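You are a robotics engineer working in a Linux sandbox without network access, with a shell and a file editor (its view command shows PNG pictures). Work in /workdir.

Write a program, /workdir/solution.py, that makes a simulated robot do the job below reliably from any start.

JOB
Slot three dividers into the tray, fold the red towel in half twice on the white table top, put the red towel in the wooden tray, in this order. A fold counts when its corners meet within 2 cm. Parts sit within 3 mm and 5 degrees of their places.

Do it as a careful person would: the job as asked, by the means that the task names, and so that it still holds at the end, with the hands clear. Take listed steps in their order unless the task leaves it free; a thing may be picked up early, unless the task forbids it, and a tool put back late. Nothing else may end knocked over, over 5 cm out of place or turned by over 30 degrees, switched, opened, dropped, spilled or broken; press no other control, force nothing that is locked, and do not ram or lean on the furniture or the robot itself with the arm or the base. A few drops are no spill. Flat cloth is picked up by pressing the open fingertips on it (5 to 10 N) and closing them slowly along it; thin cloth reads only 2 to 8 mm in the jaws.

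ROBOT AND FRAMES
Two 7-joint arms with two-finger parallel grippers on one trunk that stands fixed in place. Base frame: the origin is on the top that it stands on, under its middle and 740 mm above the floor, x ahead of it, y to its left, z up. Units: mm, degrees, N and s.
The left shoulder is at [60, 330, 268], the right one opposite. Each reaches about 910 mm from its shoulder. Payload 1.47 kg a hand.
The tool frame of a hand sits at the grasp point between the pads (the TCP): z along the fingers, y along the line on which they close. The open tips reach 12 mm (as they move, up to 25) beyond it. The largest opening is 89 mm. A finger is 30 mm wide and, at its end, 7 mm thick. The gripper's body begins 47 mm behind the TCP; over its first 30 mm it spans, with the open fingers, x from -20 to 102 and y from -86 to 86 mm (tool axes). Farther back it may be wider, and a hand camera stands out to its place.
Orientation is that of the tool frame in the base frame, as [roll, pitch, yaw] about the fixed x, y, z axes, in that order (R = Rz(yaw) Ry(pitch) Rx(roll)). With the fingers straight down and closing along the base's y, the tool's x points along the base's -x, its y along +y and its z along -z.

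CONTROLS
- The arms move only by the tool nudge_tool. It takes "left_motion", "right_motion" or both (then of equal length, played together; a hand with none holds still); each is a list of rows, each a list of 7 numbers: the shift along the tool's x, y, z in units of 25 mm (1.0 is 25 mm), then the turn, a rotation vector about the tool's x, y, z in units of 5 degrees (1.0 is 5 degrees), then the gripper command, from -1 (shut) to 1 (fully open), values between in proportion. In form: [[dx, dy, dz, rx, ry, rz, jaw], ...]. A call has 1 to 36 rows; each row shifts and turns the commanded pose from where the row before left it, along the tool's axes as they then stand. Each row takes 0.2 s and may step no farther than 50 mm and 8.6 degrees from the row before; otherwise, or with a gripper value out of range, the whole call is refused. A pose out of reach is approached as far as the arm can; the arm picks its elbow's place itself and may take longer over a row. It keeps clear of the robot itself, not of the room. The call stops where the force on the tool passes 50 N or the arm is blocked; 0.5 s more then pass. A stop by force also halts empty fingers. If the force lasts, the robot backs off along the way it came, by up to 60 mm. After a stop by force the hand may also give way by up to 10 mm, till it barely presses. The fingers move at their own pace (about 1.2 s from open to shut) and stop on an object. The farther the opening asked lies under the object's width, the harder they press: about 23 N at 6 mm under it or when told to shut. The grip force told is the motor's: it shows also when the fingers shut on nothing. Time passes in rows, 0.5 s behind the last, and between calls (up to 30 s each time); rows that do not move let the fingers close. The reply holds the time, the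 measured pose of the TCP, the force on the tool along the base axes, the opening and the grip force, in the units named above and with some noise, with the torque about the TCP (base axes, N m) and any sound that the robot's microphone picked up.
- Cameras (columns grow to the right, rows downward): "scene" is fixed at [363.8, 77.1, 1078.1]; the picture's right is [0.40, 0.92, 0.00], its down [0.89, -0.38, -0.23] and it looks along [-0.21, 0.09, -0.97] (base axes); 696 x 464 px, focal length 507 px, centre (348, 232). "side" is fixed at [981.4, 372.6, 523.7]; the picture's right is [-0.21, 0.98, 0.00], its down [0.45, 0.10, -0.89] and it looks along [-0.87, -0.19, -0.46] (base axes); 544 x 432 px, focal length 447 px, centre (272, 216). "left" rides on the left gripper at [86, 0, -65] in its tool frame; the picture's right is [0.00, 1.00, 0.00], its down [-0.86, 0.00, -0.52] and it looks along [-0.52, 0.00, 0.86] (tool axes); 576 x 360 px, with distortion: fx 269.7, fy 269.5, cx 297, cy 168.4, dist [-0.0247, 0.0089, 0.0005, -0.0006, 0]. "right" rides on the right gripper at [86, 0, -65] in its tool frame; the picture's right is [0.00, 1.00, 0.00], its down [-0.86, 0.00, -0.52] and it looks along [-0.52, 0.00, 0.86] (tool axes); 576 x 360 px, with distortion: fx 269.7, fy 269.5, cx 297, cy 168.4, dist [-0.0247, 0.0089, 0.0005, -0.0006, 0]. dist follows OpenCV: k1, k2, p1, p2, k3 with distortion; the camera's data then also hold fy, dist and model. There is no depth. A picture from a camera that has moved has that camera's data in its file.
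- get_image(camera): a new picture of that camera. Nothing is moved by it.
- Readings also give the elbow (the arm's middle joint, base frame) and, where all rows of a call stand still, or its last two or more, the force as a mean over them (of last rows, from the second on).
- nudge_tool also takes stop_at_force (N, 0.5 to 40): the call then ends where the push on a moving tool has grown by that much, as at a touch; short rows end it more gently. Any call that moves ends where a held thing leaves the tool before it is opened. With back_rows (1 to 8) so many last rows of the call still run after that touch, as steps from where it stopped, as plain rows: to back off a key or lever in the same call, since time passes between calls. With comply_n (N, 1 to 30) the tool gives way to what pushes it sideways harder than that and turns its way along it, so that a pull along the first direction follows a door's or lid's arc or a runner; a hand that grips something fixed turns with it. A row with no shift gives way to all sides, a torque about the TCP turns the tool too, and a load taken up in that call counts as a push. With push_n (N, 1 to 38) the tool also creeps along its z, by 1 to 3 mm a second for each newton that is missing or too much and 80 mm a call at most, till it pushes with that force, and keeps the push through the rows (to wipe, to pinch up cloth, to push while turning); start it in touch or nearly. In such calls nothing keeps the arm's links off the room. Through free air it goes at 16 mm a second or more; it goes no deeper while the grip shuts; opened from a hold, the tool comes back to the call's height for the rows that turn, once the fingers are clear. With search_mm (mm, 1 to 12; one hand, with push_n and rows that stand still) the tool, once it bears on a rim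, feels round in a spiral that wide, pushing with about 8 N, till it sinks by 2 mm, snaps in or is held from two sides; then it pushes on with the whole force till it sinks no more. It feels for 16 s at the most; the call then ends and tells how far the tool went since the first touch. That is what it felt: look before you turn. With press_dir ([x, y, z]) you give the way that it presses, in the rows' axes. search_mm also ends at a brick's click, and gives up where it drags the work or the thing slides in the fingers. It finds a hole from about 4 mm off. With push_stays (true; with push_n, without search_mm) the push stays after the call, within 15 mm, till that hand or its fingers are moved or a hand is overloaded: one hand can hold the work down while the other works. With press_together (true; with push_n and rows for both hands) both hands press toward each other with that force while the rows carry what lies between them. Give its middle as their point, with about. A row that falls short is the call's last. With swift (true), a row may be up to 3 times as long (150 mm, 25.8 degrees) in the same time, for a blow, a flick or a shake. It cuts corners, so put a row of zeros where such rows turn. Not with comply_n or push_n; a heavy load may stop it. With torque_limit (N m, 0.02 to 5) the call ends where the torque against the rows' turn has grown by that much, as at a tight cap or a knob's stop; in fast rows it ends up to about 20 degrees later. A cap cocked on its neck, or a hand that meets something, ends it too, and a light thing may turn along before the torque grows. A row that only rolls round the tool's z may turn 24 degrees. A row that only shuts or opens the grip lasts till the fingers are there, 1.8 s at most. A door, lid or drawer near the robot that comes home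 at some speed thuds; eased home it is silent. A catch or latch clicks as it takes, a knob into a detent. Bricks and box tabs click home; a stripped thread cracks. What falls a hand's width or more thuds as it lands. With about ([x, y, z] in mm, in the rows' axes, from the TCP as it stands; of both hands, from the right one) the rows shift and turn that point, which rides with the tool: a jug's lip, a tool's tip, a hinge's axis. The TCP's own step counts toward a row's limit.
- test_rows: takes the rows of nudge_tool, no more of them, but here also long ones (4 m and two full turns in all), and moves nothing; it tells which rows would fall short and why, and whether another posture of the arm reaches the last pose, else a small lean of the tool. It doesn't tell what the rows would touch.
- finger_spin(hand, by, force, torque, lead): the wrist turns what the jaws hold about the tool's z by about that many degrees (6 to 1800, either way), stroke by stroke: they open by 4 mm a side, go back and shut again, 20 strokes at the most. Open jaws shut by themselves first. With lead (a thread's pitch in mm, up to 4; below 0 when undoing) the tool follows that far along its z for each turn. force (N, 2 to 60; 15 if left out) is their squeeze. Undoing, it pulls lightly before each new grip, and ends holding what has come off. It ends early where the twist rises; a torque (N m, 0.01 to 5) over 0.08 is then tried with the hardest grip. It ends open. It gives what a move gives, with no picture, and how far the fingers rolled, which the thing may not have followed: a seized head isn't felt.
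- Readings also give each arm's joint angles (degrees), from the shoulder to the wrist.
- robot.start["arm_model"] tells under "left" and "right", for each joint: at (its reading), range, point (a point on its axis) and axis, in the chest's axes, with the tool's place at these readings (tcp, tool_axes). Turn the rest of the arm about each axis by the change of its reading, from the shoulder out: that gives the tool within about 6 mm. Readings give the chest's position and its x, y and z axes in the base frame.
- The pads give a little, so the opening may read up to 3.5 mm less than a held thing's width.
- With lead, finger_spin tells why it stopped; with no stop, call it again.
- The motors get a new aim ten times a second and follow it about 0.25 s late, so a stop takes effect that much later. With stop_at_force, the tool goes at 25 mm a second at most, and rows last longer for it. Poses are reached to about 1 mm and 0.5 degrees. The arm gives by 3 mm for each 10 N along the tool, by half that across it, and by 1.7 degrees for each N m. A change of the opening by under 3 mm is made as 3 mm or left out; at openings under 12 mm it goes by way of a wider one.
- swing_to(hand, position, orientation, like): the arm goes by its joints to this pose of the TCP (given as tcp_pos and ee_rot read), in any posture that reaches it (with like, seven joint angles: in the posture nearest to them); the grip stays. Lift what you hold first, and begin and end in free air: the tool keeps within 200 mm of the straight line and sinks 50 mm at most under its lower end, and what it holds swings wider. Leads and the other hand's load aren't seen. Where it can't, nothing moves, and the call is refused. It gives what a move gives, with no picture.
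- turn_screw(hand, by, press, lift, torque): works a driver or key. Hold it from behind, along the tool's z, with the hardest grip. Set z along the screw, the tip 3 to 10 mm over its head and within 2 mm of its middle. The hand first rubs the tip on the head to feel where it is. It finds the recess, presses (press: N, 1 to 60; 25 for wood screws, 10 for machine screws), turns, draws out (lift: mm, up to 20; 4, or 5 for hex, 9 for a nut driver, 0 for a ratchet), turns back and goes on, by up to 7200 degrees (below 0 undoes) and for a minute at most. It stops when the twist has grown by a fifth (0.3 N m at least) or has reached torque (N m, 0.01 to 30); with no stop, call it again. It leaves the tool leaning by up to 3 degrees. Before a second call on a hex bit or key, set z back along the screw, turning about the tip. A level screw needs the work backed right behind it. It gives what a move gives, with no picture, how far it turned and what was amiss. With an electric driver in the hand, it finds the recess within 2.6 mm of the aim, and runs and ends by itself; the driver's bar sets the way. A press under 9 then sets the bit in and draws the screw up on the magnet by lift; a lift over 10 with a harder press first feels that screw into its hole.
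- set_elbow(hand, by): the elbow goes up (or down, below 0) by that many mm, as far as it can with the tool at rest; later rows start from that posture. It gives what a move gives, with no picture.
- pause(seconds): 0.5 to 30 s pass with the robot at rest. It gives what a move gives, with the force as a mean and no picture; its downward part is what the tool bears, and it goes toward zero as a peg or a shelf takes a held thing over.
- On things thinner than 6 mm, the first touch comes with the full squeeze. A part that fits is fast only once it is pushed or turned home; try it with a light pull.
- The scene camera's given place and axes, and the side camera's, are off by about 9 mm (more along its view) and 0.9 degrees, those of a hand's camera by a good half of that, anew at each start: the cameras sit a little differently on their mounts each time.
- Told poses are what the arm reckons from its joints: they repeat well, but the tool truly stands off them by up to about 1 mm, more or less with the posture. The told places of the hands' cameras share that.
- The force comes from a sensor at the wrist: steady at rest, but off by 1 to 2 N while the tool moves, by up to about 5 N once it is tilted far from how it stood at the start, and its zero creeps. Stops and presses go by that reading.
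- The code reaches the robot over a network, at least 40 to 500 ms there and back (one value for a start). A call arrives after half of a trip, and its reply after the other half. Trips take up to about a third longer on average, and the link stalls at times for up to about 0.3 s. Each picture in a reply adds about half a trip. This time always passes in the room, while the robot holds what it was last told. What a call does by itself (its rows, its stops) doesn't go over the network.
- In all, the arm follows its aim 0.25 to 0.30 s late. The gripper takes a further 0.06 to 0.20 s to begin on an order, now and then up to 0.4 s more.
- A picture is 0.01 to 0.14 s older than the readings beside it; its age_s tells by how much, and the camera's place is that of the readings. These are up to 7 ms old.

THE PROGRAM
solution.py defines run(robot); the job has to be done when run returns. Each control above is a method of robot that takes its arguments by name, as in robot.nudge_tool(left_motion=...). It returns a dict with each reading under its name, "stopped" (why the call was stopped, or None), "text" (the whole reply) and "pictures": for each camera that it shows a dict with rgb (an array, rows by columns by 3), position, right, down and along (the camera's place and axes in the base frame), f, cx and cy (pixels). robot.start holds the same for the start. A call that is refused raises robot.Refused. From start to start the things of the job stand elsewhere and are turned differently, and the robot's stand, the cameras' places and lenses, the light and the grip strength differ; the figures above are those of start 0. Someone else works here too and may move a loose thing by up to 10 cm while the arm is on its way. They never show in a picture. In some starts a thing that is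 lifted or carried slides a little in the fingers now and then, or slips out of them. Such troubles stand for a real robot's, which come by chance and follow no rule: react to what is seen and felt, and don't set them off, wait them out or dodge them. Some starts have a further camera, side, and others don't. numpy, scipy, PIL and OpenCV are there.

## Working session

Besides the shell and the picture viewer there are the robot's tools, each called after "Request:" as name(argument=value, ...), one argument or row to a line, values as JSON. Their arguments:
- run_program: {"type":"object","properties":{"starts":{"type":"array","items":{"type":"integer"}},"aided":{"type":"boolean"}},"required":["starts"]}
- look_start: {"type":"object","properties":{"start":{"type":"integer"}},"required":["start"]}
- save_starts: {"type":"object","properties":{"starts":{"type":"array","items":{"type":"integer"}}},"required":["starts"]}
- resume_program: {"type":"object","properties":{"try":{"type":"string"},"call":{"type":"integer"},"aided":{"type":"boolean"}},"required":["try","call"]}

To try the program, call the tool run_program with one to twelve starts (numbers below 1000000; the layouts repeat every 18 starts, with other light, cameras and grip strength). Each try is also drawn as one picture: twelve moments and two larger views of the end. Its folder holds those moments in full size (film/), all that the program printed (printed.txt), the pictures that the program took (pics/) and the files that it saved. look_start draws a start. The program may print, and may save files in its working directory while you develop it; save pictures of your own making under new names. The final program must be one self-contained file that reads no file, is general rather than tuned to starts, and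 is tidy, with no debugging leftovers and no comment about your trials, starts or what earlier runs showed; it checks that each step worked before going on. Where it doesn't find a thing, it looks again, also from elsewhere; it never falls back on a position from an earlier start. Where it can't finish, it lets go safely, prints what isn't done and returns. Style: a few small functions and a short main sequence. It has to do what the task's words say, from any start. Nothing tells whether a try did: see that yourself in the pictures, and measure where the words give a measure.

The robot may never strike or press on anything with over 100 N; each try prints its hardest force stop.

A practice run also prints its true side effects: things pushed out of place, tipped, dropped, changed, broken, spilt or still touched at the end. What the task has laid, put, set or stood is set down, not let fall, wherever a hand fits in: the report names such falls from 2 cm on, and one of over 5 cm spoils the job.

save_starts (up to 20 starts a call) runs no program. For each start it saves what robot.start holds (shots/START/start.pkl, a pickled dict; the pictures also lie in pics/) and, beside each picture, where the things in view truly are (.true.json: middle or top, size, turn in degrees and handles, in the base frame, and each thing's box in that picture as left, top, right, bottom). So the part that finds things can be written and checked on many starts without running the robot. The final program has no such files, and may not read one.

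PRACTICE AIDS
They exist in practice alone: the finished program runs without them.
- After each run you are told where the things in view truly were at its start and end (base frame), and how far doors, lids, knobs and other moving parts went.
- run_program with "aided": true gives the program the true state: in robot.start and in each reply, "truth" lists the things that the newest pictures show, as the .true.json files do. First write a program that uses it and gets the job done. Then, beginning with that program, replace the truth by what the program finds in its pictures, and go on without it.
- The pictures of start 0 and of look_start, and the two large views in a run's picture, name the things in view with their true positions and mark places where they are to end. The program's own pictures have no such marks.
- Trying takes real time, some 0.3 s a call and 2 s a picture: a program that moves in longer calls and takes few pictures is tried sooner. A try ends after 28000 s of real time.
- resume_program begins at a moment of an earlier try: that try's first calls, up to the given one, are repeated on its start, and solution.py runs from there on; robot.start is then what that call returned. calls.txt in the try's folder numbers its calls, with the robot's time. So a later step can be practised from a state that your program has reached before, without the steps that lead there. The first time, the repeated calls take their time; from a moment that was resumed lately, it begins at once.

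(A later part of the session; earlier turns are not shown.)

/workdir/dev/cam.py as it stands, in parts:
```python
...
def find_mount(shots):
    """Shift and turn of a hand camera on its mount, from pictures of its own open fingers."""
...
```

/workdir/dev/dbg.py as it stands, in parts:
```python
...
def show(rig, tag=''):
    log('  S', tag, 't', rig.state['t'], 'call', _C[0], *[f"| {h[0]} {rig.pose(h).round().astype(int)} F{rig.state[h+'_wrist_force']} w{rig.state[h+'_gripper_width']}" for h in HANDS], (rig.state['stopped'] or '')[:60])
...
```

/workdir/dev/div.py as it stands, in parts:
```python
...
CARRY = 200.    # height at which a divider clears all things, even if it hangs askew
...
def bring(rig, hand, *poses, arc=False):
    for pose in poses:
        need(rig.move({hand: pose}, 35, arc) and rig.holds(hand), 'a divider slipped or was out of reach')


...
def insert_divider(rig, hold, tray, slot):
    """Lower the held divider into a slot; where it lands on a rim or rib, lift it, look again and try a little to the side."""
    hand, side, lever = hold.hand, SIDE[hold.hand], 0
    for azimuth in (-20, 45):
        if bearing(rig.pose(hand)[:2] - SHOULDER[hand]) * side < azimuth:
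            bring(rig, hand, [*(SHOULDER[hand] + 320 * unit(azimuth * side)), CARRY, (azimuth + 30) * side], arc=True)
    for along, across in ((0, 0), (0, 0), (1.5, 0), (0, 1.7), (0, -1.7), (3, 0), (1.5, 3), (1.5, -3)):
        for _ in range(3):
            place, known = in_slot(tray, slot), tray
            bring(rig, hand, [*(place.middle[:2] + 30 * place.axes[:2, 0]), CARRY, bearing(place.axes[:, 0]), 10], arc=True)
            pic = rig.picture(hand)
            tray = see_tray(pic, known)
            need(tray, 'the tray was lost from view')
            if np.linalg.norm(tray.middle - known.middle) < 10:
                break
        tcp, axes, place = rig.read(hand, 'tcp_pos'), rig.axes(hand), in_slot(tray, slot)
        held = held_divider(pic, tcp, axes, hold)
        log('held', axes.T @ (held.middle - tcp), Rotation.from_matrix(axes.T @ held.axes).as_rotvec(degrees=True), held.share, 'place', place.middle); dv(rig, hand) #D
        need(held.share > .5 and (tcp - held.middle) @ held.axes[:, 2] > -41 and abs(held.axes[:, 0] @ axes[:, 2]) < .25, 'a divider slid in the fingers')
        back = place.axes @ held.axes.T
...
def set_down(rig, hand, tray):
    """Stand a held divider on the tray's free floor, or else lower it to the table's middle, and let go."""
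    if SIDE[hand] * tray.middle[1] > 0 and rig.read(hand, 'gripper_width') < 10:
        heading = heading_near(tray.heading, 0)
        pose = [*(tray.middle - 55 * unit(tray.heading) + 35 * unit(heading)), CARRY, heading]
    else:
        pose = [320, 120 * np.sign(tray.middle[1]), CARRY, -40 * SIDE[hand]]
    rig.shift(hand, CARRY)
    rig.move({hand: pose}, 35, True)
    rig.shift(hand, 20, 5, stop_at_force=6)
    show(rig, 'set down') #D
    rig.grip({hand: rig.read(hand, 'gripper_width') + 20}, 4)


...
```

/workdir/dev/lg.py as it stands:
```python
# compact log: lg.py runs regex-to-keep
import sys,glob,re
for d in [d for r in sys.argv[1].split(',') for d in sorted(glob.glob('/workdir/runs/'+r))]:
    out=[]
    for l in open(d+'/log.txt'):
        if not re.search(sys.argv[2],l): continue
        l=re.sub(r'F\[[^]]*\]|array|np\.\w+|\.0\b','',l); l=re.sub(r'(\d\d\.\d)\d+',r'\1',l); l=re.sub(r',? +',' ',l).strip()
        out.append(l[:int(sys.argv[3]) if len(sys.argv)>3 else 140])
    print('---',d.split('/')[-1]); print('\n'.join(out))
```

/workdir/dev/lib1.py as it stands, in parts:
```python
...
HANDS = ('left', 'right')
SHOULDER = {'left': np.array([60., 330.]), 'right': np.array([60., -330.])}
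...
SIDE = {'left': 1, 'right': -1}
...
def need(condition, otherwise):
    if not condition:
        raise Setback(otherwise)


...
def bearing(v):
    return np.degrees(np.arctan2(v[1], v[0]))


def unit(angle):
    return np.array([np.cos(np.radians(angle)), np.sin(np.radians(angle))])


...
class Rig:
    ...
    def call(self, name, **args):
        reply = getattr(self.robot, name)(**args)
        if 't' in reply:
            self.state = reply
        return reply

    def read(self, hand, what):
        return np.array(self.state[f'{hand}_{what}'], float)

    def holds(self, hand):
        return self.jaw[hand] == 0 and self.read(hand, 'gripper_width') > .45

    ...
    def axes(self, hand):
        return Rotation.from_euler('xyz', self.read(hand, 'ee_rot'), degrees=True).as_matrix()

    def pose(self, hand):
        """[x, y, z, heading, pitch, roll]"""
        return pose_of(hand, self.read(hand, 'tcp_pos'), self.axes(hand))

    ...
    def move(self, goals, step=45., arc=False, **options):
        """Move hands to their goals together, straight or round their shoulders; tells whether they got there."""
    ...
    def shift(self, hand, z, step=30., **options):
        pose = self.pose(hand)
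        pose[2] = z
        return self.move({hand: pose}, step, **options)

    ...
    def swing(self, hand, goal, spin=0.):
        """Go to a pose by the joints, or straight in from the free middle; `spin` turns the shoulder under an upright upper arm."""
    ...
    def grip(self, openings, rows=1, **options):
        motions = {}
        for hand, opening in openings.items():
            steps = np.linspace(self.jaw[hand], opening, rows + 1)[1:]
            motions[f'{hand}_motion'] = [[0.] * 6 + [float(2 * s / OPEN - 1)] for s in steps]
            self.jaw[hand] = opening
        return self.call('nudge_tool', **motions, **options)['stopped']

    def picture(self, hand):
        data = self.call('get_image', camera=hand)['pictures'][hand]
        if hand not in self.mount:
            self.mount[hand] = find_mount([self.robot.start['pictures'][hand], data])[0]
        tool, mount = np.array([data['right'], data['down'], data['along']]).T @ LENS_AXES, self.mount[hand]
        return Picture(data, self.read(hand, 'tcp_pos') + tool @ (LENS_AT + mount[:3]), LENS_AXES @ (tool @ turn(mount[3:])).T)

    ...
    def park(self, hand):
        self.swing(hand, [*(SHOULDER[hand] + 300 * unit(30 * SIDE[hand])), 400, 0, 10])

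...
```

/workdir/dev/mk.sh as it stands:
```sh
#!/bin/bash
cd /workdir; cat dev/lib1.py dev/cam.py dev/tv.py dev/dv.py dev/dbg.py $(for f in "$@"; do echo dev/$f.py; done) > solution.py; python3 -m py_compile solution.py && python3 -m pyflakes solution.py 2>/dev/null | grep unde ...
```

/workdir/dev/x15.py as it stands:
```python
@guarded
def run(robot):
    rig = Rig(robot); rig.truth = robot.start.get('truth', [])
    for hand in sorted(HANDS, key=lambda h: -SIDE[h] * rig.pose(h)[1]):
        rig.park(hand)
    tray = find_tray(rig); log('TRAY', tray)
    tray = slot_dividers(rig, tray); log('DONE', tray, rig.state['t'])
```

```bash
cd /workdir; python3 dev/lg.py '058*' 'SETBACK|^divider|REFUS|SHORT|STOP|ELBOW|  S |^held|^to hand|DONE|Error' 170 | cut -c1-170 | head -120
```

```text
--- 058_start14
divider [107.2 145.8 28.3] 0.7241379310344828 Hold(hand='right' offset=30 pitch=0 by_edges=False) [134.7 157.4 53.4 22.9 0.3 -0. ]
S gripped t 34.7 call 21 | l [492 487 440 20 0 0] w88.9 | r [135 157 54 23 0 0] w5.9
STOP 43.8 stopped in row 8 (right hand): the held thing left the tool; the commanded pose is now the measured one
SETBACK a divider slipped or was out of reach 43.8 24
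divider [ 354.2 -363.8 28.7] 0.6666666666666666 Hold(hand='right' offset=30 pitch=0 by_edges=False) [ 377. -383.2 53.8 -40.4 0.2 -0. ]
S gripped t 57.7 call 33 | l [492 487 440 20 0 0] w88.9 | r [ 377 -383 54 -41 0 0] w5.9
held [-27.8 -0.2 30.7] [ 0.3 0.2 -0. ] 0.7880794701986755 place [ 324.8 -550.2 30. ]
S down -2.2 lever -0.25 t 69.2 call 40 | l [492 487 440 20 0 0] w88.9 | r [ 324 -579 58 -90 -1 0] w5.9
REFUSED right [ 38.3 211.7 170. 22. 20. 0. ] it found no way there; nothing moved
SHORT 85.3 right hand out of reach approached as far as the arm can: row 5 (row 5: the arm would meet the other arm; short by 18 mm and 0 degrees)
divider [ 75.8 218.9 28.7] 0.6523809523809524 Hold(hand='right' offset=80 pitch=-20 by_edges=False) [149.4 249.8 54.4 22.8 -19.6 0.1]
SHORT 89.2 right hand out of reach approached as far as the arm can: row 2 (row 2: the arm would meet the robot's body; short by 8 mm and 0 degrees)
S gripped t 93.3 call 56 | l [492 487 440 20 0 0] w88.9 | r [150 250 54 23 -19 0] w5.9
REFUSED left [319.8 480. 400. -0. 10. 0. ] it found no way there; nothing moved
to hand over [316.9 -0.7 149.1] [179.5 -3.3 0.1] 0.5952380952380952
S handed t 120 call 68 | l [377 -1 177 0 3 0] w5.9 | r [230 0 175 180 -20 0] w5.9
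to hand over [318.2 0.6 144.5] [-179.7 -0.4 0.1] 0.7073170731707317
S handed t 152.4 call 82 | l [248 0 175 180 0 0] w5.9 | r [380 0 170 0 1 0] w5.9
held [-84.8 -1.5 29.8] [ 0. -7.5 1.3] 0.06306306306306306 place [ 289.8 -551.7 30. ]
SETBACK a divider slid in the fingers 166.7 90
STOP 167.7 stopped in row 1 (right hand): the held thing left the tool; the commanded pose is now the measured one
ELBOW nudge_tool right [-210 -454 283] [16 -93 -50 151 -53 111 -5]
ELBOW nudge_tool right [-232.8 -383 257.9] [0 -92 -87 167 -88 92 -12]
S set down t 179.1 call 93 | l [492 487 440 20 0 0] w40 | r [ 158 -550 30 0 0 0] w0 stopped in row 36 (right hand): the force on the tool change
ELBOW nudge_tool right [-232.8 -381.9 258.1] [0 -92 -87 167 -88 92 -12]
ELBOW nudge_tool right [-224 -416.1 288.9] [8 -91 -59 158 -59 103 -10]
ELBOW nudge_tool right [-224 -416.9 288.9] [8 -91 -59 158 -59 103 -10]
divider [ 237.7 -525.5 22.7] 0.6120218579234973 Hold(hand='right' offset=30 pitch=0 by_edges=True) [ 226.8 -557. 36.4 -105.6 -11.2 8.7]
S gripped t 205.7 call 111 | l [493 487 440 20 0 0] w40 | r [ 227 -558 37 -106 -11 9] w48
STOP 208.3 stopped in row 9 (right hand): the held thing left the tool; the commanded pose is now the measured one
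SETBACK a divider was missed 209.2 113
divider [ 273.4 -537.7 23.2] 0.6163194444444444 Hold(hand='right' offset=30 pitch=0 by_edges=True) [ 264.1 -569.6 37.1 -105.8 -11.1 1.2]
S gripped t 229.3 call 127 | l [493 487 440 20 0 0] w40 | r [ 264 -569 37 -106 -11 1] w48
to hand over [311.4 3.1 147.2] [-166.9 9.2 44. ] 0.49047619047619045
S handed t 260.4 call 138 | l [372 27 158 13 -9 -44] w5.9 | r [ 280 -14 164 -180 0 -45] w48
to hand over [309.5 1. 140.8] [-179.6 4.5 0.1] 0.7037037037037037
S handed t 295 call 152 | l [ 248 1 174 -180 0 0] w5.9 | r [373 2 161 1 -5 0] w5.9
held [-61.7 -0.4 26.8] [0.1 4.6 0.1] 0.7777777777777778 place [ 289.7 -551.9 30. ]
S down 3.9 lever -0.04 t 316.3 call 163 | l [492 487 440 20 0 0] w40 | r [ 290 -615 56 -90 -4 0] w5.9 stopped in row 12 (right hand): the force on the tool change
divider [ 91.4 182. 28.1] 0.7873563218390804 Hold(hand='right' offset=30 pitch=0 by_edges=False) [118.8 193.6 53.3 23. 0.4 -0. ]
REFUSED right [118.2 193.4 143.3 23. 0.4 -0. ] it found no way there; nothing moved
SHORT 337 right hand out of reach approached as far as the arm can: row 5 (row 5: the arm would meet the other arm; short by 7 mm and 0 degrees)
S gripped t 342.1 call 179 | l [492 487 440 20 0 0] w40 | r [119 194 53 23 1 0] w5.9
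STOP 350.9 stopped in row 8 (right hand): the held thing left the tool; the commanded pose is now the measured one
SETBACK a divider slipped or was out of reach 350.9 182
divider [ 356. -375.3 29. ] 0.5855263157894737 Hold(hand='right' offset=30 pitch=0 by_edges=False) [ 378.4 -395.2 54. -41.7 0. -0. ]
S gripped t 366.1 call 193 | l [492 487 440 20 0 0] w40 | r [ 378 -395 54 -41 0 0] w5.9
held [-35. -0.1 30.8] [-0. 0.5 -0. ] 0.8231292517006803 place [ 253.6 -551.9 30. ]
S down -0.9 lever 0.01 t 378.1 call 200 | l [492 487 440 20 0 0] w40 | r [ 253 -587 60 -90 0 0] w5.9 stopped in row 13 (right hand): the force on the tool change
DONE Tray(middle=([ 176.1 -551.5]) heading=0.047660820418130495) 384.1
--- 058_start6
divider [182.7 148.5 28.2] 0.5919540229885057 Hold(hand='right' offset=30 pitch=0 by_edges=False) [210.8 159.1 53.2 20.7 0. -0. ]
S gripped t 40.7 call 21 | l [492 488 440 20 0 0] w88.9 | r [211 159 54 21 0 0] w5.9
held [-30.7 -0.1 26.3] [ 0.1 3. -0. ] 0.7267080745341615 place [ 326.2 -551.5 30. ]
S down 0.5 lever 0.11 t 59.1 call 29 | l [492 488 440 20 0 0] w88.9 | r [ 327 -584 55 -90 -3 0] w5.9 stopped in row 13 (right hand): the force on the tool change
divider [168.2 186.6 27.9] 0.5344827586206896 Hold(hand='right' offset=30 pitch=0 by_edges=False) [196.2 197.2 53. 20.7 0.1 -0. ]
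S gripped t 84.9 call 43 | l [492 488 440 20 0 0] w88.9 | r [196 197 53 21 0 0] w5.9
held [-29.6 -0.1 26.8] [0. 3.8 0. ] 0.6932515337423313 place [ 291.5 -552.1 30. ]
S down 0.3 lever -0.12 t 104.2 call 51 | l [492 488 440 20 0 0] w88.9 | r [ 292 -583 55 -90 -4 0] w5.9 stopped in row 12 (right hand): the force on the tool change
REFUSED right [125.8 214.7 170. 22. 20. 0. ] it found no way there; nothing moved
SHORT 123.3 right hand out of reach approached as far as the arm can: row 5 (row 5: the arm would meet the other arm; short by 13 mm and 0 degrees)
divider [153.7 223.6 29.5] 0.5142857142857142 Hold(hand='right' offset=30 pitch=0 by_edges=False) [181.7 234.2 54.5 20.8 0. 0.2]
S gripped t 132.5 call 67 | l [492 488 440 20 0 0] w88.9 | r [181 234 54 21 0 0] w5.9
held [-29.6 -0.2 23.5] [0.4 0.3 0.1] 0.7450980392156863 place [ 256.9 -552.6 30. ]
S down 0.8 lever 0.01 t 151.5 call 75 | l [492 488 440 20 0 0] w88.9 | r [ 257 -582 54 -90 0 0] w5.9 stopped in row 13 (right hand): the force on the tool change
DONE Tray(middle=([ 180.2 -553. ]) heading=-0.014761632950203794) 159.1
--- 058_start7
divider [256.1 209.1 28.8] 0.5919540229885057 Hold(hand='right' offset=30 pitch=0 by_edges=False) [280.6 191.9 53.8 -35.1 0.1 -0. ]
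S gripped t 35.8 call 21 | l [492 488 440 20 0 0] w88.7 | r [280 192 54 -35 0 0] w6.1
held [-29.2 0.1 24.6] [-0.2 0.4 0. ] 0.8231292517006803 place [ 326.3 -550.5 30. ]
S down -0.5 lever 0.02 t 53.8 call 29 | l [492 488 440 20 0 0] w88.7 | r [ 327 -579 54 -90 0 0] w6.1 stopped in row 12 (right hand): the force on the tool change
divider [279.3 241.2 28.3] 0.5666666666666667 Hold(hand='right' offset=30 pitch=0 by_edges=False) [254.7 258.5 53.2 144.9 -0.2 0.1]
S gripped t 80.6 call 43 | l [492 488 440 20 0 0] w88.7 | r [255 259 52 144 0 0] w6.1
held [-28.8 0.1 27.8] [-0.1 4.4 -0. ] 0.8598726114649682 place [ 291.5 -551. 30. ]
S down 0.8 lever -0.17 t 99.7 call 51 | l [492 488 440 20 0 0] w88.7 | r [ 292 -582 56 -90 -5 0] w6.1 stopped in row 13 (right hand): the force on the tool change
divider [302. 274.7 28.5] 0.5172413793103449 Hold(hand='right' offset=30 pitch=0 by_edges=False) [277.4 292.1 53.3 144.7 -0.3 -0. ]
S gripped t 125.7 call 65 | l [492 488 440 20 0 0] w88.7 | r [278 291 53 145 0 0] w6.1
held [-28.5 0.2 26.9] [-0.1 3. -0.1] 0.8758169934640523 place [ 256.3 -551.6 30. ]
S down -0.7 lever -0.01 t 143.3 call 73 | l [492 488 440 20 0 0] w88.7 | r [ 257 -582 55 -90 -3 0] w6.1 stopped in row 13 (right hand): the force on the tool change
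DONE Tray(middle=([ 179.5 -551.1]) heading=-0.03370147137976752) 150
--- 058_start8
divider [308.5 -93.3 28.9] 0.764367816091954 Hold(hand='left' offset=30 pitch=0 by_edges=False) [ 333.2 -110.4 53.9 -34.7 0.1 -0. ]
S gripped t 32.4 call 19 | l [ 333 -110 54 -35 0 0] w5.9 | r [ 493 -486 440 -20 0 0] w88.8
ELBOW nudge_tool left [-169.9 191.1 396] [-38 -72 -38 163 -43 78 42]
STOP 42.7 stopped in row 7 (left hand): the held thing left the tool; the commanded pose is now the measured one
SETBACK a divider slipped or was out of reach 42.7 23
ELBOW nudge_tool left [-170 191.1 397] [-38 -72 -38 163 -43 78 42]
divider [ 284.9 -125.7 29.2] 0.8045977011494253 Hold(hand='left' offset=30 pitch=0 by_edges=False) [ 309.6 -142.8 54.1 -34.7 -0.1 -0. ]
S gripped t 63.9 call 35 | l [ 309 -142 54 -34 0 0] w5.9 | r [ 493 -487 440 -20 0 0] w88.8
ELBOW nudge_tool left [-170.1 190.2 395.9] [-38 -72 -38 163 -43 78 42]
held [-27.5 -0.1 33.9] [-0. 9.5 0.1] 0.8469945355191257 place [ 73.7 550.3 30. ]
S down 0.2 lever -0.15 t 80.2 call 43 | l [ 74 583 59 91 -9 0] w5.9 | r [ 493 -487 440 -20 0 0] w88.8 stopped in row 12 (left hand): the force on the tool changed
divider [ 262.6 -159. 28.4] 0.8333333333333334 Hold(hand='left' offset=30 pitch=0 by_edges=False) [ 287.2 -176. 53.6 -34.6 0.3 0. ]
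S gripped t 101.9 call 57 | l [ 287 -176 54 -35 0 0] w5.9 | r [ 493 -487 440 -20 0 0] w88.8
STOP 103.6 stopped in row 6 (left hand): the held thing left the tool; the commanded pose is now the measured one
SETBACK a divider was missed 103.6 58
divider [ 266.9 -162.6 28.2] 0.8850574712643678 Hold(hand='left' offset=30 pitch=0 by_edges=False) [ 291.3 -179.8 53.4 -35.2 0.4 -0. ]
S gripped t 129.7 call 72 | l [ 291 -180 54 -35 0 0] w5.9 | r [ 493 -487 440 -20 0 0] w88.8
ELBOW nudge_tool left [-168.1 253 443.2] [-26 -62 -36 160 -39 72 54]
held [-30.4 0. 25.1] [-0. 0.5 0.1] 0.8707482993197279 place [144.1 550.7 30. ]
S down 0.7 lever 0.06 t 146.3 call 80 | l [144 581 56 90 -1 0] w5.9 | r [ 493 -487 440 -20 0 0] w88.8 stopped in row 13 (left hand): the force on the tool changed
divider [107.7 560.2 35.8] 0.6379310344827587 Hold(hand='left' offset=30 pitch=0 by_edges=False) [109.5 590. 61. 86.5 0.3 0. ]
S gripped t 162.7 call 91 | l [110 590 60 86 0 0] w5.9 | r [ 493 -487 440 -20 0 0] w88.8
held [-33.9 -0.1 39.7] [ 0.2 17.4 0.1] 0.5846994535519126 place [109.5 550.6 30. ]
SETBACK a divider slid in the fingers 165.8 94
S set down t 177.4 call 97 | l [312 551 61 0 0 0] w5.9 | r [ 493 -487 440 -20 0 0] w88.8 stopped in row 31 (left hand): the force on the tool changed
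divider [272.8 550.6 29.1] 0.9367816091954023 Hold(hand='left' offset=30 pitch=0 by_edges=False) [302.9 550.5 54.1 -0.1 -0.1 0. ]
S gripped t 195.2 call 108 | l [302 550 54 0 1 0] w5.9 | r [ 493 -487 440 -20 0 0] w88.8
held [-29.8 0. 26.8] [0. 2.4 0. ] 0.8431372549019608 place [109.3 550.7 30. ]
S down -0.7 lever -0.05 t 208.2 call 115 | l [109 583 55 90 -2 0] w5.9 | r [ 493 -487 440 -20 0 0] w88.8 stopped in row 13 (left hand): the force on the tool changed
DONE Tray(middle=([221.8 551.3]) heading=180.0) 214.2
```

```bash
cd /workdir; python3 - <<'E'
s=open('dev/div.py').read()
s=s.replace('''    for azimuth in (-20, 45):
        if bearing(rig.pose(hand)[:2] - SHOULDER[hand]) * side < azimuth:
            bring(rig, hand, [*(SHOULDER[hand] + 320 * unit(azimuth * side)), CARRY, (azimuth + 30) * side], arc=True)
''','''    if rig.pose(hand)[1] * side < 200:
        bring(rig, hand, [360, 220 * side, CARRY, 10 * side], arc=True)
''')
s=s.replace('''            bring(rig, hand, [*(place.middle[:2] + 30 * place.axes[:2, 0]), CARRY, bearing(place.axes[:, 0]), 10], arc=True)
            pic = rig.picture(hand)
''','''            rig.swing(hand, [*(place.middle[:2] + 30 * place.axes[:2, 0]), CARRY, bearing(place.axes[:, 0]), 10])
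            need(rig.holds(hand), 'a divider slipped')
            pic = rig.picture(hand)
''')
s=s.replace('''    rig.move({hand: pose}, 35, True)
    rig.shift(hand, 20, 5, stop_at_force=6)
    show(rig, 'set down') #D
    rig.grip({hand: rig.read(hand, 'gripper_width') + 20}, 4)
''','''    rig.swing(hand, pose)
    if rig.holds(hand):
        rig.shift(hand, 20, 5, stop_at_force=6)
        show(rig, 'set down') #D
        rig.grip({hand: rig.read(hand, 'gripper_width') + 20})
''')
open('dev/div.py','w').write(s)
s=open('dev/lib1.py').read()
s=s.replace('''        if hand not in self.mount:
            self.mount[hand] = find_mount([self.robot.start['pictures'][hand], data])[0]
''','')
s=s.replace('''    def picture(self, hand):
''','''    def calibrate(self):
        """Park the hands and find out how their cameras sit."""
        for hand in sorted(HANDS, key=lambda hand: -SIDE[hand] * self.pose(hand)[1]):
            self.park(hand)
            self.mount[hand] = find_mount([shot['pictures'][hand] for shot in (self.robot.start, self.call('get_image', camera=hand))])[0]

    def picture(self, hand):
''')
open('dev/lib1.py','w').write(s)
s=open('dev/x15.py').read()
s=s.replace('''    for hand in sorted(HANDS, key=lambda h: -SIDE[h] * rig.pose(h)[1]):
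        rig.park(hand)
''','''    rig.calibrate()
''')
open('dev/x15.py','w').write(s)
E
cat dev/tv.py dev/tow.py dev/x8.py
```

```text
# ---------------------------------------------------------------- seeing the towel
LONG, SHORT, CHECK = 430., 320., 45.
MARGINS = ((39, 29), (39, 19), (29, 19), (29, 29))    # per corner: first stripe along its long and its short edge
Corner = namedtuple('Corner', 'point inward name flaw gap')


def lifted(xy, z):
    return np.concatenate([xy, np.full(np.shape(xy)[:-1] + (1,), z)], -1)


def grid(xs, ys):
    return np.stack(np.meshgrid(xs, ys, indexing='ij'), -1).astype(float)


def redness(pic, xy, z=2.):
    _, red, yellow = pic.colour
    return pick(red - yellow * .8, pic.project(lifted(xy, z)))


def towel_outline(pic, z=2.):
    """The towel's outline at height z, a point every millimetre."""
    xy = grid(np.arange(-100, 650, 1.), np.arange(-760, 760, 1.))
    mask = (redness(pic, xy, z) > .42).astype(np.uint8)
    mask = cv2.morphologyEx(mask, cv2.MORPH_OPEN, np.ones((3, 3)))
    mask = cv2.morphologyEx(mask, cv2.MORPH_CLOSE, cv2.getStructuringElement(cv2.MORPH_ELLIPSE, (23, 23)))
    contours = [c for c in cv2.findContours(mask, cv2.RETR_EXTERNAL, cv2.CHAIN_APPROX_NONE)[0] if cv2.contourArea(c) > 900]
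    need(contours, 'the towel is not in view')
    contour = max(contours, key=cv2.contourArea)[:, 0]
    points = gaussian_filter1d(xy[contour[:, 1], contour[:, 0]], 1., axis=0, mode='wrap')
    way = np.r_[0, np.cumsum(np.linalg.norm(np.diff(points, axis=0), axis=1))]
    points = np.stack([np.interp(np.arange(way[-1]), way, c) for c in points.T], 1)
    return points[::int(np.sign(cv2.contourArea(points.astype(np.float32), True)))]


def tips(outline, arm=30):
    """The outline's sharp convex points, each with the bearing that leads inward."""
    behind, ahead = np.roll(outline, arm, 0) - outline, np.roll(outline, -arm, 0) - outline
    angle = (bearing(behind.T) - bearing(ahead.T)) % 360
    sharp = (angle == minimum_filter1d(angle, arm + 5, mode='wrap')) & (angle < 135)
    return zip(outline[sharp], (bearing(ahead.T) + angle / 2)[sharp])


def plaid(s, first):
    """Redness at distance s inside an edge whose first stripe lies at `first`."""
    return (.25 + .75 * np.clip((np.abs(wrap(s - first, CHECK)) - 5.2) / 4 + .5, 0, 1)) * np.clip(s / 3 + .5, 0, 1)


def corner_near(pic, spot, hand):
    """The tip of the outline near a spot that best matches one of the towel's corners; `flaw` is under 1 for a true one."""
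    s, wide = np.arange(-14, 72., 2), np.arange(-52, 86., 2)
    mask = np.float32((s[:, None] + s > 30) | (np.minimum(s[:, None], s) < -2))
    kinds = [(name, np.float32(np.outer(*[plaid(s, first) for first in margins[::SIDE[hand]]]))) for name, margins in enumerate(MARGINS)]
    outline, found = towel_outline(pic), [Corner(spot, 0, 0, np.inf, 0)]
    for tip, inward in tips(outline):
        for angle in inward + np.arange(-26, 27, 2) if np.linalg.norm(tip - spot) < 70 else ():
            ways = quadrant(angle - 45).T
            patch = np.nan_to_num(redness(pic, tip + grid(wide, wide) @ ways), nan=.6)
            patch = np.float32(np.clip(patch / max(.5, np.percentile(patch[30:, 30:], 80)), 0, 1))
            power = cv2.matchTemplate(patch ** 2, mask, cv2.TM_CCORR)
            for name, pattern in kinds:
                errors = power - 2 * cv2.matchTemplate(patch, pattern * mask, cv2.TM_CCORR) + np.sum(pattern ** 2 * mask)
                error, _, at, _ = cv2.minMaxLoc(errors)
                point = tip + (2 * np.array(at[::-1]) + wide[0] - s[0]) @ ways
                found.append(Corner(point, wrap(angle), name, np.sqrt(max(error, 0) / mask.sum()) / .15,
                                    np.linalg.norm(outline - point, axis=1).min()))
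    return min(found, key=lambda corner: corner.flaw)


def red_mask(pic):
    """The largest red patch of a picture, with its pale stripes filled in."""
    _, red, yellow = pic.colour
    red = cv2.medianBlur(red - 1.2 * np.maximum(yellow, 0), 3)
    mask = cv2.morphologyEx(np.uint8(red > .13), cv2.MORPH_CLOSE, cv2.getStructuringElement(cv2.MORPH_ELLIPSE, (11, 11)))
    labels = cv2.connectedComponents(mask)[1]
    sizes = np.bincount(labels[red > .45], minlength=1)
    sizes[0] = 200
    return (labels == sizes.argmax()) & (mask > 0)


def hanging_tips(pic):
    """Rays to the lowest points of the towel, lowest first, in a picture that is upside down."""
    mask = red_mask(pic)
    rows = gaussian_filter1d(np.where(mask.any(0), mask.argmax(0), 360.), .7) + 1e-6 * np.arange(mask.shape[1])
    columns = np.flatnonzero((rows == minimum_filter1d(rows, 25)) & mask.any(0))
    pixels = sorted(((u, mask[:, u].argmax()) for u in columns), key=lambda pixel: pixel[1])[:4]
    return pic.rays(pixels) if pixels else []


def lowest_tip(pics, axis):
    """The lowest tip of a towel that hangs about an upright axis, and how wide it looks in each picture; or None."""
    points = [meeting([pic.position for pic in pics], rays) for rays in product(*map(hanging_tips, pics))]
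    points = [(tip[2] + 5 * miss, tip) for tip, miss in points if miss < 12 and np.linalg.norm(tip[:2] - axis) < 140]
    if not points:
        return None
    tip = min(points, key=lambda point: point[0])[1]
    across = np.arange(-45, 46.)[:, None]
    return tip, [np.nansum(pick(np.float32(red_mask(pic)), pic.project(tip + [0, 0, 25] + across * pic.axes[0]))) for pic in pics]


def stripe_place(profile, s):
    """Where a profile of redness, sampled at the places s, has its pale stripes; and how clear they are."""
    wave = np.mean((np.mean(profile) - profile) * np.exp(2j * np.pi * s / CHECK)) / np.mean(profile)
    return np.angle(wave) / 2 / np.pi * CHECK, abs(wave)


def stripe_at_edge(pic, guess, outward):
    """Where the stripe nearest to `guess` meets the towel's edge, and the bearing out of that edge; or None."""
    way = (towel_outline(pic) - guess) @ quadrant(outward)
    near = (np.abs(way[:, 1]) < 40) & (np.abs(way[:, 0]) < 70)
    if near.sum() < 50:
        return None
    slope, offset = np.polyfit(way[near, 1], way[near, 0], 1)
    point, outward = guess + offset * unit(outward), outward - np.degrees(np.arctan(slope))
    s = np.arange(-CHECK, CHECK)
    place, clear = stripe_place(redness(pic, point + grid(np.arange(-40, -5, 3), s) @ quadrant(outward).T).mean(0), s)
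    log('stripe', guess, point, outward, place, clear) #D
    return (point + place * unit(outward + 90), outward) if clear > .12 else None


def rectangle(outline):
    """Middle, heading and size of the smallest rectangle round an outline, and the share of it that is filled."""
    heading = wrap(cv2.minAreaRect(np.float32(outline))[2], 90)
    low, high = np.percentile(outline @ quadrant(heading), [8, 92], axis=0)
    return quadrant(heading) @ (low + high) / 2, heading, high - low, cv2.contourArea(np.float32(outline)) / np.prod(high - low)


def corner_stack(pic, ways, name, z):
    """The folded towel's outer corner toward two ways (columns), and how far short of it corner `name` lies on top."""
    way = towel_outline(pic, z) @ ways
    tip = way[way.sum(1).argmax()]
    edges = way[np.linalg.norm(way - tip, axis=1) < 35].max(0)
    s = np.arange(CHECK) + 14
    patch = redness(pic, (edges - grid(s, s)) @ ways.T, z)
    return ways @ edges, np.array([stripe_place(patch.mean(1 - i), s - MARGINS[name][i] - 14)[0] + 14 for i in (0, 1)])


# ---------------------------------------------------------------- handling the towel
# `side` is 1 where the tray stands on the left and -1 where it stands on the right.
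MIDDLE = 150.       # of the free part of the table, toward the tray


def abreast(x, middle, span, z, splay=85.):
    return {hand: [x, middle + SIDE[hand] * span / 2, z, SIDE[hand] * splay] for hand in HANDS}


def carry(rig, waypoints, step=14.):
    """Move the hands that hold the towel through waypoints."""
    for goals in waypoints:
        need(rig.move(goals, step) and all(map(rig.holds, goals)), 'the towel slipped or was out of reach')


def pinch(rig, spots, span, force):
    """Press open fingertips on the cloth and close them along it; `spots` gives x, y and heading for each hand."""
    def at(z):
        return {hand: [x, y, z, heading] for hand, (x, y, heading) in spots.items()}

    for hand in spots:
        rig.jaw[hand] = span
        rig.swing(hand, at(120)[hand])
    need(rig.move(at(48), 25), 'the hand did not reach the towel')
    rig.move(at(8), 4, stop_at_force=4)
    rig.grip(dict.fromkeys(spots, span), 4, push_n=force)
    if rig.grip(dict.fromkeys(spots, 0), 13, push_n=force):
        rig.grip(dict.fromkeys(spots, 0), 3, push_n=force)
    rig.move(at(48), 8)
    show(rig, 'pinched') #D
    return all(map(rig.holds, spots))


def stretch(rig, middle, span, most, height):
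    """Lift the towel with both hands and part them until it is taut; gives their distance."""
    def pull():
        return (rig.read('right', 'wrist_force')[1] - rig.read('left', 'wrist_force')[1]) / 2

    carry(rig, [abreast(350, middle, span, height)], 25)
    slack = pull()
    while span < most and pull() < slack + .8:
        span += 6
        carry(rig, [abreast(350, middle, span, height)])
    show(rig, f'taut {span}') #D
    return span - 6


def find_towel(rig, side):
    """A point well inside the towel, wherever it lies."""
    near, far = HANDS[::side]
    for hand, spot in ((near, [400, 150 * side]), (near, [330, 520 * side]), (far, [400, -250 * side])):
        rig.park(OTHER[hand])
        try:
            outline = np.float32(towel_outline(rig.look(hand, spot, 450), 12))
        except Setback:
            continue
        spots = [p for p in grid(np.arange(0, 560, 10), np.arange(-700, 700, 10)).reshape(-1, 2) if np.linalg.norm(p - SHOULDER[near]) > 210]
        return max(spots, key=lambda p: cv2.pointPolygonTest(outline, p, True))
    raise Setback('the towel is not in view')


def take_up(rig, side):
    """Get the towel into one hand, from any state."""
    near, far = HANDS[::side]
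    if len(rig.holders()) == 2:
        back = max(0, min(rig.pose(hand)[0] for hand in HANDS) - 320)
        rig.move({hand: rig.pose(hand) - np.eye(6)[0] * back for hand in HANDS}, 20)
        rig.grip({far: OPEN})
    for hand in (far, near):
        rig.shift(hand, max(180, rig.pose(hand)[2]))
    if rig.holders():
        return
    xy = find_towel(rig, side)
    heading = bearing(xy - SHOULDER[near])
    rig.park(far)
    rig.swing(near, [*xy, 130, heading])
    for z in (52, 42):
        rig.grip({near: 50})
        rig.move({near: [*xy, z, heading]}, 15)
        rig.grip({near: 0})
        show(rig, 'heap') #D
        if rig.holds(near):
            return
    need(pinch(rig, {near: [*xy, heading]}, 70, 8), 'the towel was not caught')


def hang(rig, hand, axis, twisted=0.):
    carry(rig, [{hand: [*axis, 690, bearing(axis - SHOULDER[hand]) + twisted, 20]}], 30)


def take_lowest(rig, hand, axis):
    """Take the lowest tip of the hanging towel between the pads; gives its height, or None."""
    def view(heading, height):
        rig.swing(hand, [*(axis + 170 * unit(heading)), height, heading, -60])
        return rig.picture(hand)

    headings = SIDE[hand] * np.array([97, 76, 55])
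    pic = view(headings[1], 360)
    rays = hanging_tips(pic)
    if not len(rays):
        return None
    height = pic.position[2] + rays[0, 2] / np.linalg.norm(rays[0, :2]) * np.linalg.norm(axis - pic.position[:2])
    for twisted in (65, -65, None):
        found = lowest_tip([view(heading, np.clip(height + 75, 260, 500)) for heading in headings], axis)
        log('lowest', found) #D
        if found:
            tip, widths = found[0], np.where(found[0][0] + 340 * unit(headings)[0] < 570, found[1], 99)
            if min(widths) < (33 if twisted == 65 else 48):
                break
        if twisted:
            hang(rig, OTHER[hand], axis, twisted * SIDE[hand])
            rig.call('pause', seconds=3.)
    if not found:
        return None
    heading = headings[np.argmin(widths)]
    rig.move({hand: [*(tip[:2] + 90 * unit(heading)), tip[2] + 10, heading, -90]})
    rig.move({hand: [*(tip[:2] + 5 * unit(heading)), tip[2] + 10, heading, -90]}, 25)
    rig.grip({hand: 0})
    rig.shift(hand, tip[2] + 40, 20)
    show(rig, 'air') #D
    return tip[2] if rig.holds(hand) else None


def take_diagonal(rig, side):
    """Pass the towel from hand to hand by its lowest tip until two opposite corners are held."""
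    axis = np.array([310, 70 * side])
    for _ in range(7):
        need(rig.holders(), 'the towel slipped')
        holder = rig.holders()[0]
        helper = OTHER[holder]
        rig.grip({helper: OPEN})
        rig.park(helper)
        rig.shift(holder, max(250, rig.pose(holder)[2]))
        hang(rig, holder, axis)
        height = take_lowest(rig, helper, axis)
        if height is None:
            continue
        length = 690 - height
        log('length', length) #D
        if length > 495:
            return
        rig.move(abreast(340, axis[1], length - 20, 450), 30)
        rig.move({holder: [340, axis[1] + SIDE[holder] * .35 * length, 450 - .3 * length, 85 * SIDE[holder]],
                  helper: [340, axis[1] - SIDE[holder] * .35 * length, 450 + .3 * length, 85 * SIDE[helper]]}, 30)
        if rig.holds(helper):
            rig.grip({holder: OPEN})
    raise Setback('two opposite corners were not caught')


def free_corner(rig, hand):
    """The tip that lies farthest out on the table beside a hand that holds the towel's diagonal, or None."""
    x, y = rig.pose(hand)[:2]
    near = [tip for tip, _ in tips(towel_outline(rig.picture(hand))) if tip[0] > x + 40 and 110 < abs(tip[1] - y) < 265]
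    return max(near, key=lambda tip: tip[0], default=None)


def take_edge(rig, side):
    """From the diagonal, lay a third corner out and take it, so that a short edge is held; gives each hand's corner."""
    middle = 140 * side
    span = stretch(rig, middle, 490, 545, 400)
    carry(rig, [abreast(x, middle, span, z) for x, z in ((545, 295), (300, 165), (260, 125))], 16)
    spots = {hand: spot for hand in HANDS if (spot := free_corner(rig, hand)) is not None}
    log('spots', spots) #D
    need(spots, 'no third corner lay free')
    keeper = max(spots, key=lambda hand: spots[hand][0])
    taker, spot = OTHER[keeper], spots[keeper]
    rig.move({taker: [215 + 45 * side * SIDE[taker], middle + SIDE[taker] * 175, 70, 85 * SIDE[taker]]}, 20)
    rig.grip({taker: 45})
    rig.shift(taker, 170)
    for opening, force, flaw in ((40, 7, 1.3), (46, 9, 1.7), (52, 10, 1.7)):
        corner = corner_near(rig.look(taker, spot + [10, 0], 240, 0, 15), spot, taker)
        log('corner', corner) #D
        need(corner.flaw < flaw, 'no third corner lay free')
        spot, heading = corner.point, corner.inward + 180 + 45 * SIDE[taker]
        inset = np.array([20, 10 + opening / 2]) + .7 * max(0, corner.gap - 5)
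        if pinch(rig, {taker: [*(spot + quadrant(heading) @ (inset * [-1, SIDE[taker]])), heading]}, opening, force):
            return {taker: corner.name, keeper: corner.name ^ 1}
    raise Setback('the third corner was not caught')


def let_go(rig, middle):
    rig.grip(dict.fromkeys(HANDS, 60))
    rig.move(abreast(280, middle, 420, 260, 45))


def lay_out(rig, middle):
    """Lay the towel, held by a short edge, flat on the table by drawing it backward."""
    carry(rig, [abreast(350, middle, 200, 200, 70)], 20)
    span = stretch(rig, middle, 240, 318, 480)
    need(span < 312, 'a long edge was taken for a short one')
    carry(rig, [abreast(555, middle, span, 455)])
    rig.call('pause', seconds=2.)
    carry(rig, [abreast(x, middle, span, z, 80) for x, z in ((335, 325), (270, 210), (190, 80))])
    let_go(rig, middle)


def front_end(rig, hand, middle):
    """How far ahead the laid towel reaches; a part that hangs over the table's edge is seen at 45 degrees, as if flat."""
    def front(pic):
        outline = towel_outline(pic)
        return outline[np.abs(outline[:, 1] - middle) < 60, 0].max(initial=0)

    pic = rig.look(hand, [530, middle], 300, 0, 10)
    x = front(pic)
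    beyond = pick(pic.colour[0], pic.project(lifted(grid([x + 20], middle + np.arange(-60, 60, 10)), 0)))
    log('front', x, np.median(beyond)) #D
    return front(rig.look(hand, [x + 155, middle], 115, 0, -25)) if np.median(beyond) < -.4 and x < 470 else x


def first_fold(rig, side, names):
    """Pinch the middles of both long edges, lift the towel so that its halves hang together, and lay it down."""
    near, far = HANDS[::side]
    middle, spots = MIDDLE * side, {}
    rig.park(far)
    centre = front_end(rig, near, middle) - LONG / 2
    rig.swing(near, abreast(280, middle, 420, 260, 45)[near])
    for hand in (near, far):
        guess, outward = np.array([centre, middle + SIDE[hand] * SHORT / 2]), 90 * SIDE[hand]
        found = stripe_at_edge(rig.look(hand, guess + 30 * unit(outward), 240, outward, 15), guess, outward)
        need(found, 'the towel did not lie flat')
        point, outward = found
        spots[hand], centre = [*(point - 22 * unit(outward) + [4 if names[hand] > 1 else -4, 0]), outward], point[0]
    need(pinch(rig, spots, 46, 8), 'the long edges were not caught')
    span = stretch(rig, middle, 265, 300, 270)
    carry(rig, [abreast(515, middle, span, 250)])
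    rig.call('pause', seconds=2.)
    truth(rig, 'double') #D
    carry(rig, [abreast(x, middle, span, z) for x, z in ((295, 130), (220, 40))])
    let_go(rig, middle)


def second_fold(rig, side):
    """Fold the doubled towel across in the same way; its open corner ends up ahead and toward the tray."""
    near, far = HANDS[::side]
    rig.park(far)
    centre, heading, size, filled = rectangle(towel_outline(rig.look(near, [400, MIDDLE * side], 340, 0, 8), 3))
    log('rect', centre, heading, size, filled) #D
    need(np.all(np.abs(size - [LONG / 2, SHORT + 5]) < [11, 18]) and filled > .95, 'the first fold was not true')
    span = size[0] - 20
    inner = centre - (size[0] / 2 - 12) * unit(heading)
    need(pinch(rig, {near: [*inner, heading + 180], far: [*(inner + span * unit(heading)), heading]}, OPEN, 8), 'the fold was not caught')

    def at(y, z, roll=0):
        return {near: [208, y * side, z, 180, 0, -roll * side], far: [208 + span, y * side, z, 0, 0, roll * side]}

    carry(rig, [at(MIDDLE, 210), at(195, 205)], 12)
    rig.call('pause', seconds=2.)
    truth(rig, 'fourfold') #D
    carry(rig, [at(195, 175), at(95, 118, 10), at(30, 42, 25)], 10)
    rig.grip(dict.fromkeys(HANDS, 40), 4)
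    rig.move(at(15, 110, 25), 12)
    rig.move(at(30, 220), 25)
    rig.park(far)


def touch(rig, hand, xy, heading):
    """Set the shut fingertips down lightly; gives the height of the TCP."""
    rig.swing(hand, [*xy, 100, heading])
    rig.grip({hand: 0})
    rig.move({hand: [*xy, 48, heading]}, 25)
    rig.move({hand: [*xy, 18, heading]}, 2.5, stop_at_force=2)
    show(rig, 'touch %.1f' % rig.pose(hand)[2]) #D
    return rig.pose(hand)[2]


def push_flush(rig, hand, corner, ways, short):
    """Push the layers flush at a corner, first across the towel and then along it."""
    z = None
    for way, other, depth in ((ways[:, 1], ways[:, 0], max(short[1], 0) + 16), (ways[:, 0], ways[:, 1], max(short[0], 0) + 10)):
        azimuth = bearing(corner - SHOULDER[hand])
        heading, start = azimuth + wrap(bearing(other) - azimuth, 180), corner + 15 * way - 13 * other
        z = z or touch(rig, hand, start, heading) + .4
        for out, up, step in ((0, 25, 25), (0, 0, 6), (-8 - depth, 0, 4), (0, 1, 6), (0, 25, 25)):
            rig.move({hand: [*(start + out * way), z + up, heading]}, step)
        corner = corner - (depth - 5) * way
        truth(rig, 'pushed') #D


def rub_out(rig, hand, corner, ways, short):
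    """Draw a top layer that falls short toward the corner, with hardly any pressure."""
    start, heading = corner - ways @ (short + 32), bearing(ways[:, 0])
    z = touch(rig, hand, start, heading) + 1.2
    rig.move({hand: [*start, z, heading]})
    rig.move({hand: [*(start + ways @ np.clip(2 * short - 5, 0, [12, 26])), z, heading]}, 4)
    rig.shift(hand, 70)


def square_up(rig, hand, corner, ways, name, floor):
    """Work the four corners together; those that lie hidden are met by the pushing finger, the others are seen."""
    flush = False
    for rounds in range(9):
        corner, short = corner_stack(rig.look(hand, corner + [10, 0], 240, 0, 15), ways, name, floor + 4)
        log('stack', corner, short) #D
        gap = np.linalg.norm(np.maximum(short, 0))
        if flush and gap < 10 + rounds * .8:
            return
        need(gap < 36, 'the corners of the fold lay apart')
        flush = gap < 9 or rounds % 3 == 2
        (push_flush if flush else rub_out)(rig, hand, corner, ways, short)
    raise Setback('the corners of the fold lay apart')


def fold_towel(rig, side):
    """Fold the towel twice on the table; gives the names of the corners that lie on top and at the bottom."""
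    near, far = HANDS[::side]
    take_up(rig, side)
    take_diagonal(rig, side)
    names = take_edge(rig, side)
    lay_out(rig, MIDDLE * side)
    first_fold(rig, side, names)
    second_fold(rig, side)
    square_up(rig, near, np.array([410, 150 * side]), np.diag([1., side]), 3 - names[near], 0)
    return 3 - names[near], 3 - names[far]


def stow_towel(rig, side, place, name):
    """Take the folded towel by its crease, sweep it over the tray's rim so that it trails flat, and lay it at `place`."""
    hand = HANDS[::side][0]
    centre, heading, size, _ = rectangle(towel_outline(rig.look(hand, [390, 90 * side], 300), 5))
    log('packet', centre, heading, size) #D
    spot = centre - (size[1] / 2 - 28) * unit(heading + 90 * side)
    need(pinch(rig, {hand: [*spot, heading]}, 72, 5), 'the folded towel was not caught')

    def at(across, z, roll):
        return {hand: [place[0], place[1] + across * side, z, 0, 0, -roll * side]}

    carry(rig, [{hand: [spot[0], spot[1] + 70 * side, 150, 0]}, {hand: [320, 250 * side, 230, 0]}, {hand: [290, 480 * side, 230, 0]}], 12)
    truth(rig, 'hanging') #D
    carry(rig, [at(-95, 215, 30), at(-110, 170, 30), at(-20, 115, 30), at(45, 85, 30), at(72, 52, 25)], 9)
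    truth(rig, 'laid') #D
    rig.grip({hand: 36}, 4)
    rig.move(at(85, 120, 25), 10)
    square_up(rig, hand, place + [107, -50 * side], np.diag([1., -side]), name, 6)
@guarded
def run(robot):
    rig = Rig(robot); rig.truth = robot.start['truth']
    side = (1 if START % 18 in (0, 3, 8, 9, 10, 13, 17) else -1)
    place = np.array([267, 550.]) if side > 0 else np.array([117, -600. if START % 18 == 16 else -550.])
    for hand in sorted(HANDS, key=lambda h: -SIDE[h] * rig.pose(h)[1]):
        rig.park(hand); rig.picture(hand, 'park')
    for attempt in range(3):
        log('ATTEMPT', attempt, rig.state['t'])
        try:
            top, bottom = fold_towel(rig, side); log('FOLDED', top, bottom); truth(rig, 'folded')
        except Setback as e:
            log('SETBACK', e); truth(rig, 'setback'); continue
        try:
            stow_towel(rig, side, place, bottom); log('STOWED')
        except Setback as e:
            log('SETBACK', e)
        break
    truth(rig, 'end')
```

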